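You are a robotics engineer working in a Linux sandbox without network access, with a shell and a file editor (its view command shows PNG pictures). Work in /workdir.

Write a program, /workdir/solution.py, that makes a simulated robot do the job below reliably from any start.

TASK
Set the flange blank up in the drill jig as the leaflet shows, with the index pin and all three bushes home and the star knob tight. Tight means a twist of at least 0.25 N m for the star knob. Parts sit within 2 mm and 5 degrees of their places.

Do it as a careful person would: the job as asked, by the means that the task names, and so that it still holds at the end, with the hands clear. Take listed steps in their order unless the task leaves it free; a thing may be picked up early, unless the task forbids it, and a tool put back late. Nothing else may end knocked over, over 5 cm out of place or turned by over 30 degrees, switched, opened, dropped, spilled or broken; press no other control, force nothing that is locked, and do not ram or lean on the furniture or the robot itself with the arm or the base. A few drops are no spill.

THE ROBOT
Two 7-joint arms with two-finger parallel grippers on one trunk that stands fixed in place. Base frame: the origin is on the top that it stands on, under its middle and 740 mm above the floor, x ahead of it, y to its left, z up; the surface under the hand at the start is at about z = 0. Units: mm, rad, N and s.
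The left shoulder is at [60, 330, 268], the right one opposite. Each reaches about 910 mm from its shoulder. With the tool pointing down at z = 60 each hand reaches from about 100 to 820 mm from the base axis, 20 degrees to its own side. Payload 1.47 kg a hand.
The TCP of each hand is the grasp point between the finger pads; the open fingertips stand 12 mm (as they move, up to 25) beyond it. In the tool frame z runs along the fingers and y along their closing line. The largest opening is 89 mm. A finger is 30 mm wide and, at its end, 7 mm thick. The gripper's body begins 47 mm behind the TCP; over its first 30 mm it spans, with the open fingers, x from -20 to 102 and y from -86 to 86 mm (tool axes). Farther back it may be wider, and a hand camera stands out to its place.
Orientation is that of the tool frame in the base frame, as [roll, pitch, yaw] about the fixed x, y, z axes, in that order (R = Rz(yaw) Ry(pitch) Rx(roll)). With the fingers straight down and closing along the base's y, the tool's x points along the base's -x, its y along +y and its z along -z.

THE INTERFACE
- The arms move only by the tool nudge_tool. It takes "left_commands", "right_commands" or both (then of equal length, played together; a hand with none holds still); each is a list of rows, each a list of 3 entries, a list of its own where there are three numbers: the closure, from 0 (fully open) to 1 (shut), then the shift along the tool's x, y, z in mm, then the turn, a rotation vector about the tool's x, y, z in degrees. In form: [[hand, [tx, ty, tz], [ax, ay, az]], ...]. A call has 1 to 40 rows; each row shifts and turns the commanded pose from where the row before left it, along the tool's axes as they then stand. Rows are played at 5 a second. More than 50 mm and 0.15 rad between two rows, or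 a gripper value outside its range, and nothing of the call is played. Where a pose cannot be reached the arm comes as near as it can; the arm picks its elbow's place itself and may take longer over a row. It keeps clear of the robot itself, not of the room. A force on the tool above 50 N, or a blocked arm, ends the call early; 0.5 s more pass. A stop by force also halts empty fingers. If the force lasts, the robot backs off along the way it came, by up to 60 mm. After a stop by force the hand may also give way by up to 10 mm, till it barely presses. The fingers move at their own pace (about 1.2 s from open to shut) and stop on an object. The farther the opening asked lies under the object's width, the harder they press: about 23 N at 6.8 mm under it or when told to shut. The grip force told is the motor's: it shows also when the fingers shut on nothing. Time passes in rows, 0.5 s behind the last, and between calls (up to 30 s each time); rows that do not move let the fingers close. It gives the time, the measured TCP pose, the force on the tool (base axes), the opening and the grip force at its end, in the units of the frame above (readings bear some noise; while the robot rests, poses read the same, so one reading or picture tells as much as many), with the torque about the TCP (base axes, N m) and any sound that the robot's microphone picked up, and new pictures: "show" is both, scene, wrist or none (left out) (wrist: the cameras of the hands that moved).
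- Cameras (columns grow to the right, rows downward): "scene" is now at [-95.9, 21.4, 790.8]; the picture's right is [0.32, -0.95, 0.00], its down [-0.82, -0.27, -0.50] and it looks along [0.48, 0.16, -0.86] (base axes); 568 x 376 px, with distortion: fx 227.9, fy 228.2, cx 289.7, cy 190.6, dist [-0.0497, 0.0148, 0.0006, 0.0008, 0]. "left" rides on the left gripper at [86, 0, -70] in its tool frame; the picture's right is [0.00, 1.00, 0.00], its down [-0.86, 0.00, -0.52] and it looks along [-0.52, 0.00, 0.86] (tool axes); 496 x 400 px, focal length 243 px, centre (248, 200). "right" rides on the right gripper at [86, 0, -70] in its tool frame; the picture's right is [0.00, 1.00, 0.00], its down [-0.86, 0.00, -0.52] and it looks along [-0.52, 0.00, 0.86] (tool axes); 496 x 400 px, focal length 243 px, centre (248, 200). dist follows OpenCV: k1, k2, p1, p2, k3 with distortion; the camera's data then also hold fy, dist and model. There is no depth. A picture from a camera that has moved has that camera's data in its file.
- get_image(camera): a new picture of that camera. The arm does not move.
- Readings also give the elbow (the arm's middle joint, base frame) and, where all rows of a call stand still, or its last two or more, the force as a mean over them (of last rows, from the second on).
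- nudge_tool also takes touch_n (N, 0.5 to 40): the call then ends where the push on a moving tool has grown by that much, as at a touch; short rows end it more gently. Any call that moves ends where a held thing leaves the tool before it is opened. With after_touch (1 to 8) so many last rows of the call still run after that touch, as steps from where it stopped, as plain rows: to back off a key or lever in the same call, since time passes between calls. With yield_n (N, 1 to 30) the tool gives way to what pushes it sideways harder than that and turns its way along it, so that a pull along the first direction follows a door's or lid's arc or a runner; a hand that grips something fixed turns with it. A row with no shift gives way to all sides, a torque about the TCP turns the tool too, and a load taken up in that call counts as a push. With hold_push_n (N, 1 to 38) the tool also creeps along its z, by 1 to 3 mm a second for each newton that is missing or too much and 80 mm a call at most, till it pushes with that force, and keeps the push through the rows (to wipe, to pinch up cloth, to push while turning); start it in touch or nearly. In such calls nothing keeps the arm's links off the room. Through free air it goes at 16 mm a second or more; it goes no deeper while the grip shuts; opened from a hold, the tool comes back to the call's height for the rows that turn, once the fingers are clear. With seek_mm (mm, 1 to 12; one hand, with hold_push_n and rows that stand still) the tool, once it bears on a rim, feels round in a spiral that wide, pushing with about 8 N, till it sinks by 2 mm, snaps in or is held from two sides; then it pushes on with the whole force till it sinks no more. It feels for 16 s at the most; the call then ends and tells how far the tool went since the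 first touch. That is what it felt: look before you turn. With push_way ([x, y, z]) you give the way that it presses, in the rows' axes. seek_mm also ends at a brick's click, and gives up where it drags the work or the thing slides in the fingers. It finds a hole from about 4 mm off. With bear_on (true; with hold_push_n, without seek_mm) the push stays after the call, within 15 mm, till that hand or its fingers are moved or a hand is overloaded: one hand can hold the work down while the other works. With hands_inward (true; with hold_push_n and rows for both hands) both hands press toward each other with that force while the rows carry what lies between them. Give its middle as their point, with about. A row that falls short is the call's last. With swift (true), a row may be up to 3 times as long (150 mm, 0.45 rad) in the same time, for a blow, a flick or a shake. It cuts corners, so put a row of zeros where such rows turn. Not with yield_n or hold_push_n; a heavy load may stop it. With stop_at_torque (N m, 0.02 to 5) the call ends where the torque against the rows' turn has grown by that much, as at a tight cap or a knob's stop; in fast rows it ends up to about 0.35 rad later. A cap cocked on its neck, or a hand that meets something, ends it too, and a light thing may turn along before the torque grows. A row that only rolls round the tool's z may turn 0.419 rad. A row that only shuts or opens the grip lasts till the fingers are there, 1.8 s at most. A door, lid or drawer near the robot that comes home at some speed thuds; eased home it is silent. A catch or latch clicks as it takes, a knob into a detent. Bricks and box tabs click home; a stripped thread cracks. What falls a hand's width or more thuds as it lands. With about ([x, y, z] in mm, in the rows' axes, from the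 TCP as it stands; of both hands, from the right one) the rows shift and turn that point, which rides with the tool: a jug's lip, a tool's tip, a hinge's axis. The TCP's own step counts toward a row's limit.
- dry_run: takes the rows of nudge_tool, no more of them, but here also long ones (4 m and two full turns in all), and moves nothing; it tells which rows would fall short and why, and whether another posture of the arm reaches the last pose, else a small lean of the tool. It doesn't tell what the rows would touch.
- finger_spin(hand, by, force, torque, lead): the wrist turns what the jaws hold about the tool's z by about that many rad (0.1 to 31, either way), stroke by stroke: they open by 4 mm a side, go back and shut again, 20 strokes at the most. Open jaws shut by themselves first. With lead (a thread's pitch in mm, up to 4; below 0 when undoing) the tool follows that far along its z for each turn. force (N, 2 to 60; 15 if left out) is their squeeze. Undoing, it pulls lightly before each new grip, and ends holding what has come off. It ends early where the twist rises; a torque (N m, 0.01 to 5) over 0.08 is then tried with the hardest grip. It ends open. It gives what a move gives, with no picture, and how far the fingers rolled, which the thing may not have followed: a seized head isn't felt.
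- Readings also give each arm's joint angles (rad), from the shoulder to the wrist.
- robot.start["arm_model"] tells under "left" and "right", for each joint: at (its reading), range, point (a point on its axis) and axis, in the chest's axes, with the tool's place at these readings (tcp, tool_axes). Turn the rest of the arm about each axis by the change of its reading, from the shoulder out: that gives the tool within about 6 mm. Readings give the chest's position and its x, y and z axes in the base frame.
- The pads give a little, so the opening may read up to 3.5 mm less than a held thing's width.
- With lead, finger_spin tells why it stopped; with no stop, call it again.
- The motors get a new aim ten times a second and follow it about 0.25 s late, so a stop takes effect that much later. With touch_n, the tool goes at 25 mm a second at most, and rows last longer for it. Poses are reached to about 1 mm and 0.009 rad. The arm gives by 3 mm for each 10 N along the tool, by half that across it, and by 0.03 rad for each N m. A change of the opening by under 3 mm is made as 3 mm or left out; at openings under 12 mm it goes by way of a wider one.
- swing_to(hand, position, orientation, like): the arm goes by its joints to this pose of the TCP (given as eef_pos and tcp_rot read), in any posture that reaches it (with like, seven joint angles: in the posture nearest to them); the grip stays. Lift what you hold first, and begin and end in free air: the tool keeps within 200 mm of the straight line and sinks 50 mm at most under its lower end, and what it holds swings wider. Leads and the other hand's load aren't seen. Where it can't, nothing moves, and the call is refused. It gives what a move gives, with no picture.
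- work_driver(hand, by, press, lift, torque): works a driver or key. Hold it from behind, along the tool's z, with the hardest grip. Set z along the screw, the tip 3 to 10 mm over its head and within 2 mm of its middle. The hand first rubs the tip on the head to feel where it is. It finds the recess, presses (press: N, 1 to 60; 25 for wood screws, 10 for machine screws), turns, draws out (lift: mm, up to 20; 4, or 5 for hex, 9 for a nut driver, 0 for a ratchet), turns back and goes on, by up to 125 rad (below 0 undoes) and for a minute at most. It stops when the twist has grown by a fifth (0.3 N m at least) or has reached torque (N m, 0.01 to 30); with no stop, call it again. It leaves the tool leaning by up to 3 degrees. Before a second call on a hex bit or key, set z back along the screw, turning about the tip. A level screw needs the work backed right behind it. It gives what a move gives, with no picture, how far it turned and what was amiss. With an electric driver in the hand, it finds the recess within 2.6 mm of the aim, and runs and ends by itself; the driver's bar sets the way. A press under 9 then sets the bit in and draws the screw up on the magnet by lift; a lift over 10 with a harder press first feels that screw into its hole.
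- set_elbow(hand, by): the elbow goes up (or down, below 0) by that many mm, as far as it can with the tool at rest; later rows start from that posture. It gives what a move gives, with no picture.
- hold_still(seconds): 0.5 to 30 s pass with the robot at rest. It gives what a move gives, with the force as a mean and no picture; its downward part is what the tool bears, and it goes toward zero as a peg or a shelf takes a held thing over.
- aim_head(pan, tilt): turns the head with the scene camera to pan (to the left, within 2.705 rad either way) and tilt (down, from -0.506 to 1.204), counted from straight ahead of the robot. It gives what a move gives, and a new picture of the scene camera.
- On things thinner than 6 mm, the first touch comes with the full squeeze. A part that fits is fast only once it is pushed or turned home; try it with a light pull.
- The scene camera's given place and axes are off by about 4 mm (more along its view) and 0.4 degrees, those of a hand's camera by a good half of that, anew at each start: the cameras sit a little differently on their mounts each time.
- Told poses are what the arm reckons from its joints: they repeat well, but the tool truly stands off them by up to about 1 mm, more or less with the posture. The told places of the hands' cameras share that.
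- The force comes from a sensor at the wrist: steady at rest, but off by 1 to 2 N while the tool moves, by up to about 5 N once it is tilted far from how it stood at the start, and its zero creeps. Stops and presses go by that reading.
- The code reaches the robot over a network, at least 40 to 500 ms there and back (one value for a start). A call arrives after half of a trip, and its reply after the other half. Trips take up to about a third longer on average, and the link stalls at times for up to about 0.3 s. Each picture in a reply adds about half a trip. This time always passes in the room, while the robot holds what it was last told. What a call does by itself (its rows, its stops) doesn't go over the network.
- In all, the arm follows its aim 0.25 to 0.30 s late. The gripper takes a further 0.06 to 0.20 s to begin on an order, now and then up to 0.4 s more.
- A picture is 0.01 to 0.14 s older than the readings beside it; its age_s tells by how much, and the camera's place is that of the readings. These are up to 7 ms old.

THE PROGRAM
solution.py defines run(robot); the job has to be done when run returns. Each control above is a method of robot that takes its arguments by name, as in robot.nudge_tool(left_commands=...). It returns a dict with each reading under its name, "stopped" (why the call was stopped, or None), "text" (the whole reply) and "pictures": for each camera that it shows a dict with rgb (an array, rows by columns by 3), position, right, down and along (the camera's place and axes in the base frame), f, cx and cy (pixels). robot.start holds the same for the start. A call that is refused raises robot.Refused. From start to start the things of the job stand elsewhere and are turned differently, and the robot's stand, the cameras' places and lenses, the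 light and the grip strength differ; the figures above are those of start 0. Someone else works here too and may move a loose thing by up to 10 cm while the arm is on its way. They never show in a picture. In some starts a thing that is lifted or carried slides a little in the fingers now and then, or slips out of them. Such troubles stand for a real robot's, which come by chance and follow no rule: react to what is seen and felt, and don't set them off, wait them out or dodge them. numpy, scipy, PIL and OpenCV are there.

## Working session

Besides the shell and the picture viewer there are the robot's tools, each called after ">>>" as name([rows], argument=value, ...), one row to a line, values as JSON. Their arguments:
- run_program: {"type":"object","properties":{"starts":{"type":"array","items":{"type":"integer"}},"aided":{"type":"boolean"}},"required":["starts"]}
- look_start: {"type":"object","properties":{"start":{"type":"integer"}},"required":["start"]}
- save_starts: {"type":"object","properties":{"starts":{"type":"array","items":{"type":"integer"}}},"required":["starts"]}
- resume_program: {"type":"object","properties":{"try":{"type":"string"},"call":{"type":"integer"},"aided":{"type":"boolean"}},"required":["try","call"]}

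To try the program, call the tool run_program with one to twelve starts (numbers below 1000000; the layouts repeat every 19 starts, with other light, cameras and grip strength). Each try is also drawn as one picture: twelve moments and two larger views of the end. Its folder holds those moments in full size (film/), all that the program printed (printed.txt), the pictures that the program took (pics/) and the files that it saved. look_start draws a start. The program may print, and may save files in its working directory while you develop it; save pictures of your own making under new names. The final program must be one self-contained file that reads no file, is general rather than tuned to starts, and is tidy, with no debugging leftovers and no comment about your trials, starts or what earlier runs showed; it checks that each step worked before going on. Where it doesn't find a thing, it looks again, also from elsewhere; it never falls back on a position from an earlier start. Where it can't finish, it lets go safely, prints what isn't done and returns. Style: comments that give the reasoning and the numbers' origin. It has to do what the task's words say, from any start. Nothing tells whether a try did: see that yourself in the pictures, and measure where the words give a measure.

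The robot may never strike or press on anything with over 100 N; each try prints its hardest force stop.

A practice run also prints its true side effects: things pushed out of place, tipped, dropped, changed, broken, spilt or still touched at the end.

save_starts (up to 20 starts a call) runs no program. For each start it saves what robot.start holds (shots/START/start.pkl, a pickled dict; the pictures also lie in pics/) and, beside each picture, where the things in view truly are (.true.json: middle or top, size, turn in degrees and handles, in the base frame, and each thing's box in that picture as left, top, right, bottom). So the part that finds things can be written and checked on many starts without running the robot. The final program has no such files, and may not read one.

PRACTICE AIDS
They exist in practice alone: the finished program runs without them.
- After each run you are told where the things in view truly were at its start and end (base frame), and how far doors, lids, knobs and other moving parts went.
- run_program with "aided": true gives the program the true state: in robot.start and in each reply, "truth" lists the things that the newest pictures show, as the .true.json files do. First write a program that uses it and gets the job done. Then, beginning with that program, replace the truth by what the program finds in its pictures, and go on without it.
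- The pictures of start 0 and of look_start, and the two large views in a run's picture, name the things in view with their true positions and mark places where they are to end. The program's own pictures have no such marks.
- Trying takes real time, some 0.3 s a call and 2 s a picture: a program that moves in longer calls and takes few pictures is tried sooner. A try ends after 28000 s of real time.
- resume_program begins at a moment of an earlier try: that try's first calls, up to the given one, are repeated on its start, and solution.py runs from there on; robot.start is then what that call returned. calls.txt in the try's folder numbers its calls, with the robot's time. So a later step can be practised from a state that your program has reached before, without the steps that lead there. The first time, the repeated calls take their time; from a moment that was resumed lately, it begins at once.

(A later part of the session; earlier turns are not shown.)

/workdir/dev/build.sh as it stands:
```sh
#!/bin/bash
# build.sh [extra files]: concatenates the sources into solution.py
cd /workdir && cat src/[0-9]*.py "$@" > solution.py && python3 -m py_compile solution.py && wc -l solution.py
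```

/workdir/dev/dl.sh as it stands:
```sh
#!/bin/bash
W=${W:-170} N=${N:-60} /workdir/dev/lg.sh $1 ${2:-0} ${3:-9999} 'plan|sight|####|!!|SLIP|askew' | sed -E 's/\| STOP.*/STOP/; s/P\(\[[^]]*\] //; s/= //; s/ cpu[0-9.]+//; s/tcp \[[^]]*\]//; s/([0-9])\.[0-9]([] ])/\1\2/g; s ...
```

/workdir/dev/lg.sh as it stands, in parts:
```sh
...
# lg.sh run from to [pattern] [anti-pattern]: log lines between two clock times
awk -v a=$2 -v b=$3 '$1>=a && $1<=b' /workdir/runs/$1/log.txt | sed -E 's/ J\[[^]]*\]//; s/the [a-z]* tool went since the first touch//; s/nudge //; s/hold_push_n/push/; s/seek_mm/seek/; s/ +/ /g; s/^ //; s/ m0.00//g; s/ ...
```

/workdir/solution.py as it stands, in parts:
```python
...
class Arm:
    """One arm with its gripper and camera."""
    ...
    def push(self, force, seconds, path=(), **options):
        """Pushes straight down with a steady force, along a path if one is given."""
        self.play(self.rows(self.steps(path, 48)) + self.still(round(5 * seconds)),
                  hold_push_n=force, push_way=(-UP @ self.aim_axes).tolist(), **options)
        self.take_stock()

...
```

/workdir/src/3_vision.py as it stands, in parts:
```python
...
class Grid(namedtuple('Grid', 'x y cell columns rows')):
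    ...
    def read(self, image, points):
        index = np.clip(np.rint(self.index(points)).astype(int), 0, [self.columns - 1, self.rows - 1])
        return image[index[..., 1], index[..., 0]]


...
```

```bash
cd /workdir && sed -n 28,85p runs/029_start118/log.txt | sed -E 's/ J\[[^]]*\]//' | cut -c1-210; ls runs/029_start125 runs/029_start125/film | head -80 | tr '\n' ' '
```

```text
  45.7     . L nudge 2  [288.7 149.0 140.0]  w88.7 F[-0.1 0.0 -0.5] 
  46.5     . look v10 L P([288.9 148.7 140.8] y1 p0)
  50.2     . L nudge 15  [289.2 149.6 139.7]  w88.7 F[0.0 -0.1 0.1] 
  51.0     . look v11 L P([289.3 149.3 140.1] y91 p0)
  54.7     . L nudge 15  [289.0 147.5 140.0]  w88.7 F[0.1 -0.1 0.1] 
  55.5     . look v12 L P([288.8 147.6 139.8] y-178 p-0)
  55.5       fit (v9 v10 v11 v12) <jig [288.7 150.7 0.0] y-90.0 t0.0 m0.65> moved [0.1 2.5 0.0]
  55.5    = calibrate  [-0.16 2.00 -2.04 0.05 -0.16 -0.08]<jig [288.7 150.7 0.0] y-90.0 t0.0 m0.00> 
  55.5    = plan (L W(w36 p20 r20) P([227.5 294.3 40.9] y-150 p20) 58)  
  58.0    . L nudge 8  [227.3 294.7 149.7]  w58.1 F[0.2 -0.1 0.6] 
  59.5    . L set_e 0 {'by': 300} [227.5 294.7 149.8]  w58.1 F[0.1 0.0 0.1] 
  60.3    . look v13 L P([227.7 294.7 150.0] y-150 p20)
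  60.3    = sight <blank [227.0 294.0 0.0] y0.0 t0.0 m0.94> TRUE [228 294 15] y-88.0 t0 
  61.6    . L nudge 3  [226.9 293.8 71.6]  w58.1 F[0.0 0.1 0.3] 
  62.4    . look v14 L P([227.0 293.9 71.7] y-150 p20)
  62.4     !! sight the flange blank does not stand as it did
  63.9  . L nudge 4  [227.7 294.2 150.3]  w58.1 F[0.1 0.0 0.2] 
  63.9   > fetch  flange blank
  63.9    > examine  flange blank [227.0 294.0 15.0]
  69.2     . L nudge 23  [280.7 620.2 319.1]  w58.1 F[0.6 0.0 -0.4] 
  76.3     . R nudge 31  [201.9 276.8 147.8]  w88.7 F[-0.1 -0.6 0.1] 
  77.6     . R set_e 0 {'by': 300} [201.9 276.9 148.3]  w88.7 F[-0.1 -0.2 0.3] 
  78.4     . look v15 R P([202.4 276.7 148.1] y35 p-0)
  78.4    !! fetch the flange blank was not found
  78.4   > fetch  flange blank
  78.4    > survey 
  85.8     . R nudge 32  [279.0 -620.6 317.3]  w88.7 F[0.1 -0.4 -0.1] 
  87.2     . L nudge 4  [248.1 594.2 300.8]  w58.1 F[0.1 -0.1 0.6] 
  88.0     . look v16 L P([248.1 594.4 300.4] y68 p-25)
  90.5     . L nudge 5  [448.8 607.4 315.1]  w58.1 F[0.0 -0.1 0.2] 
  92.2     . look v17 L P([448.7 607.5 315.0] y53 p-10)
  94.3     . L nudge 7  [474.2 290.5 317.4]  w58.1 F[0.4 0.0 -0.1] 
  95.1     . look v18 L P([474.1 291.0 317.4] y17 p-10)
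  96.8     . L nudge 5  [277.6 279.4 300.2]  w58.1 F[0.2 -0.1 -0.1] 
  97.6     . look v19 L P([277.8 279.2 299.8] y11 p-25)
 101.2     . L nudge 14  [280.7 619.8 319.4]  w58.1 F[-0.1 0.0 0.0] 
 104.7     . R nudge 14  [277.4 -267.1 299.1]  w88.7 F[-0.3 -0.5 -0.1] 
 105.5     . look v20 R P([277.4 -267.6 299.0] y-9 p-25)
 107.3     . R nudge 5  [475.2 -278.6 316.2]  w88.7 F[-0.3 -0.4 0.0] 
 108.2     . look v21 R P([475.3 -278.7 316.1] y-15 p-10)
 110.3     . R nudge 7  [476.1 28.7 315.8]  w88.7 F[-0.6 -0.4 -0.1] 
 111.1     . look v22 R P([476.0 28.3 315.3] y14 p-10)
 112.9     . R nudge 5  [272.1 33.1 300.1]  w88.7 F[-0.3 -0.2 0.0] 
 113.7     . look v23 R P([272.3 33.1 300.1] y30 p-25)
 113.7    = survey  (<jig [288.7 150.7 0.0] y-90.0 t0.0 m0.00>)<blank [309.3 328.7 0.0] y0.0 t0.0 m0.96> <plate [304.8 530.9 0.0] y-150.0 t0.0 m0.91> <pin [171.4 -102.0 0.0] y0.0 t0.0 m0.60> <bush [429.6 -231.9
 121.8     . R nudge 24  [279.0 -620.0 319.7]  w88.7 F[-0.1 0.0 0.0] 
 121.8    = plan (L W(w36 p0 rNone) P([309.3 328.7 37.2] y30 p0) 58)  
 124.4    . L nudge 9  [309.3 327.3 150.2]  w58.1 F[0.1 -0.2 0.0] 
 125.2    . look v24 L P([309.3 328.0 149.8] y30 p-0)
 125.2    = sight <blank [309.3 328.7 0.0] y0.0 t0.0 m0.95> TRUE [310 328 15] y-86.0 t0 
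 126.5    . L nudge 3  [309.6 329.2 72.7]  w58.1 F[-0.1 -0.2 0.1] 
 127.3    . look v25 L P([309.5 329.1 72.6] y30 p-0)
 127.3    = sight <blank [308.4 328.6 0.0] y0.0 t0.0 m0.90> TRUE [310 328 15] y-86.0 t0 
 127.3    > pick  L <blank [308.4 328.6 0.0] y0.0 t0.0 m0.90> W(w36 p0 rNone)
 128.3     . L nudge 1  [308.1 328.8 62.2]  w58.1 F[-0.1 -0.1 0.0] 
 130.3     . L nudge 7 {'touch_n': 6} [308.2 328.2 37.6]  w58.1 F[0.1 -0.2 0.2] 
 132.3     . L nudge 1  [308.2 328.0 37.6]  w36.0 F[-0.5 0.2 0.6] 
 132.3   = fetch L  cpu3.3
runs/029_start125: calls.txt film film.png log.txt pics printed.txt solution.py v001.pkl v002.pkl v003.pkl v004.pkl v005.pkl v006.pkl v007.pkl v008.pkl v009.pkl v010.pkl v011.pkl v012.pkl v013.pkl v014.pkl v015.pkl v016.pkl v017.pkl v018.pkl v019.pkl v020.pkl v021.pkl v022.pkl v023.pkl v024.pkl v025.pkl v026.pkl v027.pkl v028.pkl v029.pkl v030.pkl v031.pkl v032.pkl v033.pkl v034.pkl v035.pkl v036.pkl v037.pkl v038.pkl v039.pkl v040.pkl v041.pkl v042.pkl v043.pkl v044.pkl v045.pkl v046.pkl v047.pkl v048.pkl v049.pkl v050.pkl v051.pkl v052.pkl v053.pkl v054.pkl v055.pkl v056.pkl v057.pkl v058.pkl v059.pkl v060.pkl x031.pkl  runs/029_start125/film: 00_0s.png 01_23s.png 02_56s.png 03_78s.png 04_103s.png 05_131s.png 06_168s.png 07_212s.png 08_276s.png 
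```

```bash
cd /workdir && cat runs/029_start125/printed.txt; head -3 runs/029_start125/calls.txt | cut -c1-200; grep -l 'passed its limit' runs/*/log.txt | tr '\n' ' '; echo; grep -h 'passed its limit' runs/0[12]*/log.txt | sed -E 's/ J\[[^]]*\]//; s/\| STOP stopped in//; s/the force on the tool passed.*//' | cut -c1-200
```

```text
Setback: the drill bush does not stand as it did.
The jig is set up and the star knob is tight.
clock 617.8
1 6.7 s swing_to
2 9.9 s swing_to
3 11.9 s nudge_tool
runs/013_start41/log.txt runs/017_start25/log.txt runs/018_start38/log.txt runs/022_start28/log.txt runs/028_start108/log.txt runs/029_start125/log.txt 
 287.9  . L nudge 3 {'hold_push_n': 8, 'seek_mm': 4} [390.3 82.6 87.9] w20.1 F[0.1 0.0 -0.3] the left tool went since the first touch=[-0.6, -0.4, 0.0]  row 2 (left hand): 
 525.5  . R nudge 12  [389.0 -51.6 107.4]  w39.1 F[1.2 -1.0 0.5]  row 2 (right hand): 
 525.5  !! insert the right hand did not arrive: stopped in row 2 (right hand): 
 526.6  . R nudge 8  [389.0 -51.8 107.7]  w38.9 F[1.6 0.8 -0.4]  row 2 (right hand): 
 526.6  !! set_down the right hand did not arrive: stopped in row 2 (right hand): 
 527.6  . R nudge 8  [389.0 -52.1 107.9]  w38.9 F[1.0 0.8 -0.2]  row 2 (right hand): 
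 527.6  !! set_down the right hand did not arrive: stopped in row 2 (right hand): 
 528.6  . R nudge 8  [389.3 -52.2 107.9]  w38.9 F[0.2 0.8 -0.2]  row 2 (right hand): 
 528.6  !! set_down the right hand did not arrive: stopped in row 2 (right hand): 
 529.7  . R nudge 8  [389.3 -52.3 108.1]  w38.9 F[1.5 1.3 -0.4]  row 2 (right hand): 
 529.7  !! set_down the right hand did not arrive: stopped in row 2 (right hand): 
 530.7  . R nudge 8  [389.3 -52.4 108.1]  w38.9 F[2.2 2.4 -2.2]  row 2 (right hand): 
 530.7  !! set_down the right hand did not arrive: stopped in row 2 (right hand): 
 531.7  . R nudge 8  [389.3 -52.5 108.2]  w38.9 F[2.0 1.7 -1.1]  row 2 (right hand): 
 531.7  !! set_down the right hand did not arrive: stopped in row 2 (right hand): 
 533.4 . R nudge 14  [389.3 -52.5 108.3]  w38.9 F[-0.5 0.9 -0.3]  row 2 (right hand): 
<run_path>.Setback: the right hand did not arrive: stopped in row 2 (right hand): 
 318.1   . R nudge 9  [389.8 150.7 116.7]  w39.2 F[-0.3 1.1 0.3]  row 2 (right hand): 
 318.1   !! set_down the right hand did not arrive: stopped in row 2 (right hand): 
 319.2   . R nudge 9  [390.1 150.8 117.0]  w39.2 F[-0.1 1.0 0.6]  row 3 (right hand): 
 319.2   !! set_down the right hand did not arrive: stopped in row 3 (right hand): 
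 320.4   . R nudge 9  [389.3 151.1 123.4]  w39.2 F[-11.5 -9.3 19.8]  row 3 (right hand): 
 320.4   !! set_down the right hand did not arrive: stopped in row 3 (right hand): 
 321.6   . R nudge 9  [389.3 151.2 125.0]  w39.2 F[0.7 1.2 -0.2]  row 3 (right hand): 
 321.6   !! set_down the right hand did not arrive: stopped in row 3 (right hand): 
 322.8   . R nudge 9  [389.4 151.5 125.7]  w39.2 F[3.2 1.9 -0.7]  row 3 (right hand): 
 322.8   !! set_down the right hand did not arrive: stopped in row 3 (right hand): 
 323.9   . R nudge 9  [389.2 151.7 127.5]  w39.2 F[-0.2 -0.2 2.3]  row 3 (right hand): 
 323.9   !! set_down the right hand did not arrive: stopped in row 3 (right hand): 
 325.1   . SLIP R [388.5 151.9 134.4] w0.0 stopped in row 3 (right hand): 
 387.9    . L nudge 7 {'hold_push_n': 8, 'yield_n': 2} [290.3 149.6 118.2] a[0.8 -0.4 -118.2] w39.2 F[4.0 -1.8 -1.4]  row 4 (left hand): 
 858.2    . R nudge 3 {'hold_push_n': 8, 'seek_mm': 4} [359.4 30.1 87.1] a[0.1 -1.0 -150.2] w19.9 F[-0.1 0.5 -0.2] the right tool went since the first touch=[-0.5, -3.0, 0.1]  row 3 (right hand): 
 441.7    . L nudge 7 {'hold_push_n': 8, 'yield_n': 2} [340.1 201.6 118.3] a[0.0 0.0 -104.8] w39.4 F[3.6 -0.2 -0.4]  row 4 (left hand): 
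```

```bash
cd /workdir && for r in runs/029* runs/028* runs/027*; do awk '/> insert .* knob/{f=1} f&&/hold_push_n|check_grip/{print} /start_thread/{g=1} g&&/touch_n/{print; exit}' $r/log.txt | sed -E "s/ J\[[^]]*\]//; s/\| STOP.*/STOP/; s/the [a-z]* tool went since the first touch//; s/hold_push_n/p/; s/'//g; s/ +/ /g; s/a\[[^]]*\]//; s/w39.[0-9]//; s/nudge [0-9]+//; s/^ ?[0-9.]+ . [LR]//; s/= check_grip <knob//; s/y[-0-9.]+ t179.*tcp//; s/TRUE.*//" | tr '\n' ' ' | cut -c1-330; echo; done
```

```text
 431.7  [-0.0 0.2 36.9]  [390.8 50.4 150.6]    {p: 8, yield_n: 2} [390.2 50.2 116.5]  w38.9 F[0.2 -0.2 6.3]    {p: 4} [389.8 50.3 115.7]   F[1.3 2.0 3.4]    {touch_n: 10} [389.8 50.3 115.7]  F[1.1 1.3 0.6] STOP 

 375.8  [0.2 0.5 37.4]  [389.0 50.2 149.9]    {p: 8, yield_n: 2} [389.3 49.8 117.4]   F[-0.3 -0.6 6.6]    {p: 4} [389.2 49.9 116.3]   F[0.0 -1.3 2.7]    {touch_n: 10} [389.2 49.9 116.3]  F[0.5 0.2 -0.3] STOP 

 348.4  [0.5 -0.4 37.7]  [387.9 49.7 148.5]    {p: 8, yield_n: 2} [390.4 49.6 116.8]   F[-0.1 -1.2 6.7]    {p: 4} [389.7 50.4 115.9]   F[1.7 1.5 3.3]    {touch_n: 10} [389.6 50.4 115.9]  F[2.9 1.8 0.1] STOP 

 340.3  [2.7 -0.4 40.3]  [389.8 197.6 150.2]    {p: 8, yield_n: 2} [391.2 199.0 121.5]   F[-1.2 1.0 5.4]    {p: 4} [389.6 200.3 120.6]   F[2.1 1.0 4.4]    {touch_n: 10} [389.5 200.3 120.6]  F[2.4 2.4 -0.4] STOP 

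 519.4  [-1.2 0.7 34.9]  [341.4 100.1 151.0]    {p: 8, yield_n: 2} [339.6 100.1 116.0]   F[0.8 -0.7 6.1]    {p: 4} [339.8 100.1 115.0]   F[-2.8 -2.1 3.3]    {touch_n: 10} [339.9 100.1 115.0]  F[-4.2 -1.5 0.6] STOP 

 540.8  [-0.0 -2.0 36.9]  [388.2 149.8 149.8]    {p: 8, yield_n: 2} [389.9 149.3 116.5]   F[-1.1 2.1 7.8]    {p: 4} [390.5 150.3 115.8]   F[9.3 1.9 2.3]    {touch_n: 10} [390.5 150.3 115.8]  F[1.0 1.2 0.6] STOP 

 342.9  [-0.2 -0.1 36.8]  [339.6 100.1 151.3]    {p: 8, yield_n: 2} [338.9 100.3 117.4]  w38.7 F[0.5 -1.1 6.4]    {p: 4} [340.6 99.0 116.4]  w38.7 F[2.8 -0.7 2.9]    {touch_n: 10} [340.5 99.0 116.4] w38.7 F[3.6 1.0 -0.9] STOP 

 301.5  [0.4 0.1 36.9]  [390.3 -49.2 149.7]    {p: 8, yield_n: 2} [390.8 -50.8 116.5]   F[-0.8 -0.5 6.7]    {p: 4} [389.5 -49.2 115.6]   F[-0.8 2.5 2.7]    {touch_n: 10} [389.5 -49.2 115.6]  F[0.5 3.0 -0.7] STOP 

 443.5  [0.7 -0.9 37.8]  [388.8 48.9 150.3]    {p: 8, yield_n: 2} [389.8 49.7 117.2]   F[-0.2 -0.5 7.3]    {p: 4} [388.8 50.7 116.3]   F[2.3 3.2 3.1]    {touch_n: 10} [388.7 50.7 116.3]  F[3.9 4.9 -2.2] STOP 

 363.5  [0.9 -1.6 38.0]  [288.3 151.4 150.2]    {p: 8, yield_n: 2} [289.4 149.2 117.3]   F[0.1 -1.4 3.3]    {p: 4} [291.2 151.4 116.0]   F[9.9 -3.1 0.9]    {touch_n: 10} [291.2 151.4 116.0]  F[0.4 -0.6 0.5] STOP 

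 305.2  [-0.4 -0.5 36.2]  [338.8 200.3 150.0]    {p: 8, yield_n: 2} [340.0 200.0 116.1]   F[0.1 -3.4 7.9]    {p: 4} [339.7 199.9 115.5]   F[2.7 4.4 4.6]    {touch_n: 10} [339.7 199.9 115.5]  F[3.3 4.8 -0.7] STOP 

 438.7  [-0.9 -1.5 36.2]  [337.6 201.5 149.6]    {p: 8, yield_n: 2} [340.1 201.6 118.3]   F[3.6 -0.2 -0.4] STOP   {p: 8, seek_mm: 4} [340.0 201.5 118.3]   F[0.1 0.5 0.3] =[-0.1, -0.1, -0.1] STOP   {p: 14, yield_n: 2} [340.0 201.6 118.2]   F[-1.7 -1.1 13.4]    {p: 4} [339.2 199.8 117.3]   F[6.4 -6.9 4.0]    {touch_n: 10} [339.2 1



1463.1  [0.4 -1.3 37.0]  [391.5 51.1 149.1]    {p: 8, yield_n: 2} [390.4 49.8 116.7]   F[0.3 1.0 5.5]    {p: 4} [391.4 50.9 115.7]   F[6.5 -2.0 3.5]    {touch_n: 10} [391.5 50.9 115.7]  F[1.6 0.3 1.2] STOP 

1427.8  [1.0 -0.4 37.2]  [339.5 199.3 150.7]    {p: 8, yield_n: 2} [341.4 199.5 116.6]   F[1.6 -1.7 6.3]    {p: 4} [339.2 200.6 115.8]   F[5.0 4.2 2.5]    {touch_n: 10} [339.2 200.6 115.8]  F[3.4 2.9 0.4] STOP 

 357.1  [-1.1 -0.6 35.9] y2.1 t180.0 m0.00> tcp [338.5 199.5 149.8]    {p: 8, yield_n: 2} [340.8 199.6 116.7]  w38.8 F[0.6 1.0 5.6]    {p: 4} [340.4 200.1 116.0]  w38.8 F[0.4 5.5 3.2]    {touch_n: 10} [340.4 200.1 116.0] w38.8 F[-0.1 1.7 0.6] STOP 

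 490.2  [0.2 -0.4 37.6]  [389.2 -49.5 148.7]    {p: 8, yield_n: 2} [389.9 -50.1 117.3]   F[-1.8 -0.2 9.4]    {p: 4} [390.1 -50.2 116.5]   F[1.5 4.4 1.8]    {touch_n: 10} [390.1 -50.2 116.5]  F[1.0 4.2 -0.9] STOP 

 328.5  [0.6 -0.6 38.0]  [340.3 52.3 150.0]    {p: 8, yield_n: 2} [339.6 49.8 116.8]  w38.8 F[-0.4 -0.3 6.2]    {p: 4} [339.9 50.0 115.7]  w38.8 F[0.0 -4.8 3.7]    {touch_n: 10} [339.9 50.0 115.7] w38.8 F[0.7 -1.0 0.0] STOP 

 432.9  [-1.2 0.2 36.0]  [340.8 200.4 150.3]    {p: 8, yield_n: 2} [340.2 200.0 117.2]   F[-0.3 -1.3 6.6]    {p: 4} [339.9 200.2 116.1]   F[-1.3 0.9 3.9]    {touch_n: 10} [339.9 200.2 116.1]  F[0.8 3.1 -0.9] STOP 

 438.6  [0.8 1.6 37.4]  [290.1 149.7 149.7]    {p: 8, yield_n: 2} [289.2 148.6 116.7]   F[-0.7 -0.4 6.9]    {p: 4} [291.0 150.3 115.8]   F[-1.1 6.4 3.5]    {touch_n: 10} [291.0 150.4 115.8]  F[-0.2 2.7 0.9] STOP 

 440.7  [0.5 -0.9 36.2]  [290.9 99.8 150.3]    {p: 8, yield_n: 2} [290.8 100.3 116.8]   F[0.5 0.8 6.3]    {p: 4} [289.4 100.9 115.9]   F[1.2 3.6 4.1]    {touch_n: 10} [289.4 101.0 115.9]  F[0.5 0.6 0.2] STOP 

 353.7  [-0.5 -0.2 36.6]  [338.0 48.7 149.4]    {p: 8, yield_n: 2} [340.1 50.2 117.2]  w38.7 F[-1.0 1.2 6.9]    {p: 4} [339.8 50.0 116.2]   F[1.7 2.5 4.8]    {touch_n: 10} [339.8 50.1 116.2]  F[3.1 -0.4 -1.2] STOP 

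 572.8  [-1.4 0.3 36.8]  [339.2 200.9 150.2]   624.2  [1.1 -1.5 37.6]  [338.7 199.9 149.6]   646.6  [0.4 -0.9 36.4]  [338.7 201.5 149.6]    {p: 8, yield_n: 2} [341.4 199.1 125.6]   F[-1.1 0.9 7.2]    {p: 8, seek_mm: 4} [342.4 198.7 124.7]   F[-4.4 1.2 5.9] =[0.7, -0.5, -0.8]    {p: 14, yield_n: 2} [340.0 199.1 123.0]   F[-3.7 2.

 337.2  [-0.4 -0.6 37.1] y0.1 t180.0 m0.00> tcp [388.7 150.2 150.6]    {p: 8, yield_n: 2} [389.3 149.6 116.4]   F[1.0 -0.1 5.3]    {p: 4} [390.4 150.8 115.6]   F[9.0 0.2 2.1]    {touch_n: 10} [390.5 150.8 115.6]  F[1.5 0.1 0.1] STOP 

 351.3  [0.0 0.5 37.6]  [339.7 199.2 149.7]    {p: 8, yield_n: 2} [340.3 199.0 116.9]   F[0.7 0.4 6.0]    {p: 4} [340.2 199.3 115.9]   F[-1.8 -2.5 3.6]    {touch_n: 10} [340.2 199.2 115.9]  F[-0.6 0.2 0.1] STOP 
```

```bash
cd /workdir && awk '$2>436 && $2<450' runs/029_start125/calls.txt; cp solution.py dev/solution_debug_029.py; cat > dev/probe.py <<'E'

def run(robot):
    arm = Arm(robot, 'left'); arm.closure = 1
    print(arm.at, arm.opening)
    arm.push(8, 1.2 + 2 / 14, yield_n=2)
    print(arm.reply['text'][:900])
E
dev/build.sh dev/probe.py
```

```text
228 437.7 s nudge_tool
229 438.7 s nudge_tool
230 440.3 s nudge_tool
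231 441.7 s nudge_tool
232 447.5 s nudge_tool
233 449.7 s nudge_tool
1524 solution.py
```

>>> resume_program(try="029_start125", call=230)

```text
start 125: the program ran to its end; ended at 442 s after 1 calls; force stops 1, the hardest at 50 N; side effects: dj knob is still touched; picture: runs/030_start125/film.png
truly, at the start (base frame, mm): flange blank middle [274.0, 479.0, 15.0], turned -41.0 degrees; jig plate middle [433.0, 437.0, 13.0], turned -90.0 degrees; drill bush middle [494.0, -90.0, 12.0], turned -36.0 degrees; drill bush middle [482.0, 108.0, 12.0], turned 27.0 degrees; drill bush middle [211.0, 140.0, 12.0], turned -107.0 degrees; index pin middle [270.0, 1.0, 31.0], turned 145.0 degrees; clamp washer middle [267.0, 10.0, 5.0], turned -71.0 degrees; star knob middle [247.0, 281.0, 14.0], turned -111.0 degrees; flange jig leaflet middle [622.0, 210.0, 133.0], turned -91.0 degrees; bush block middle [410.0, -70.0, 11.0], turned -90.0 degrees; chip brush middle [638.0, 675.0, 6.0], turned -72.0 degrees
truly, at the end (base frame, mm): flange blank middle [340.0, 200.0, 41.0], turned -101.0 degrees; jig plate middle [340.0, 184.0, 49.0], turned -90.0 degrees; drill bush middle [306.0, 181.0, 48.0], turned -82.0 degrees; drill bush middle [340.0, 239.0, 48.0], turned -62.0 degrees; drill bush middle [374.0, 181.0, 48.0], turned 163.0 degrees; index pin middle [340.0, 126.0, 44.0], turned 161.0 degrees; clamp washer middle [340.0, 200.0, 67.0], turned -71.0 degrees; star knob middle [340.0, 200.0, 94.0], turned -165.0 degrees; flange jig leaflet middle [622.0, 210.0, 133.0], turned -91.0 degrees; bush block middle [410.0, -70.0, 11.0], turned -90.0 degrees
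[339.5 201.9 123.3] 39.4
clock: 441.7
left_eef_pos: [340.0, 201.9, 118.3]
left_tcp_rot: [-3.142, 0.0, 1.313]
left_force: [3.6, -0.2, -0.4]
left_mean force: [-0.45, 0.14, 0.73]
left_ft_torque: [-0.08, 0.2, 0.05]
left_grip_width: 39.4
left_grasp_force: 27.5
left_joint angles: [0.62, -0.389, -0.199, 2.759, -0.11, 0.766, 1.824]
left_elbow: [14.1, 374.9, 558.9]
right_eef_pos: [278.9, -618.2, 319.8]
right_tcp_rot: [-3.14, 0.0, 1.696]
right_force: [0.2, -0.2, -0.2]
right_mean force: [0.05, 0.12, -0.29]
right_ft_torque: [0.03, 0.02, 0.01]
right_grip_width: 62.0
right_grasp_force: 0.0
right_joint angles: [0.058, -0.588, -0.74, 2.149, -0.387, 1.463, -2.243]
right_elbow: [-68.0, -373.0, 533.2]
left joints allow a turn about the tool's z of: [5.585, -2.094]
chest position: [-0.0, -0.0, 268.1]
chest axes: [[1.0, 0.0, 0.0], [0.0, 1.0, 0.0], [0.0, 0.0, 1.0]]
head pan, tilt: [0.562, 0.93]
stops so far: 1, the hardest at 50 N
st
```

```bash
cd /workdir && cp -r src dev/src_bak4 && awk 'length>120{print FILENAME":"FNR": "length}' src/*.py; python3 - <<'E'
import ast,re,collections
s=''.join(open(f).read() for f in sorted(__import__('glob').glob('/workdir/src/[0-9]*.py')))
t=ast.parse(s)
defs=[n.name for n in ast.walk(t) if isinstance(n,(ast.FunctionDef,ast.ClassDef))]
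for n in t.body:
    if isinstance(n,ast.Assign):
        for x in n.targets:
            defs+=[e.id for e in ast.walk(x) if isinstance(e,ast.Name)]
    if isinstance(n,(ast.Import,ast.ImportFrom)): defs+=[(a.asname or a.name) for a in n.names]
uses=collections.Counter([n.id for n in ast.walk(t) if isinstance(n,ast.Name) and isinstance(n.ctx,ast.Load)]+[n.attr for n in ast.walk(t) if isinstance(n,ast.Attribute) and isinstance(n.ctx,ast.Load)])
print('unused',[d for d in defs if not uses[d]])
attrs={n.attr for n in ast.walk(t) if isinstance(n,ast.Attribute) and isinstance(n.ctx,ast.Store)}
print('attrs',[a for a in attrs if not uses[a]])
for f in ast.walk(t):
    if isinstance(f,ast.FunctionDef):
        st={n.id for n in ast.walk(f) if isinstance(n,ast.Name) and isinstance(n.ctx,ast.Store)}|{a.arg for a in f.args.args}
        ld={n.id for n in ast.walk(f) if isinstance(n,ast.Name) and isinstance(n.ctx,ast.Load)}
        u=st-ld-{'_'}
        if u: print(f.name,u)
E
```

```text
src/2_shapes.py:89: 121
src/3_vision.py:35: 121
src/3_vision.py:203: 121
src/5_arm.py:96: 121
src/6_job.py:148: 121
src/6_job.py:439: 121
src/6_job.py:482: 121
src/6_job.py:524: 121
unused ['run', '__init__', '__init__', '__init__', '__init__', '__init__', '__init__']
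attrs []
parking {'self'}
hover {'self'}
fitting {'self'}
check_grip {'self'}
start_thread {'self'}
```

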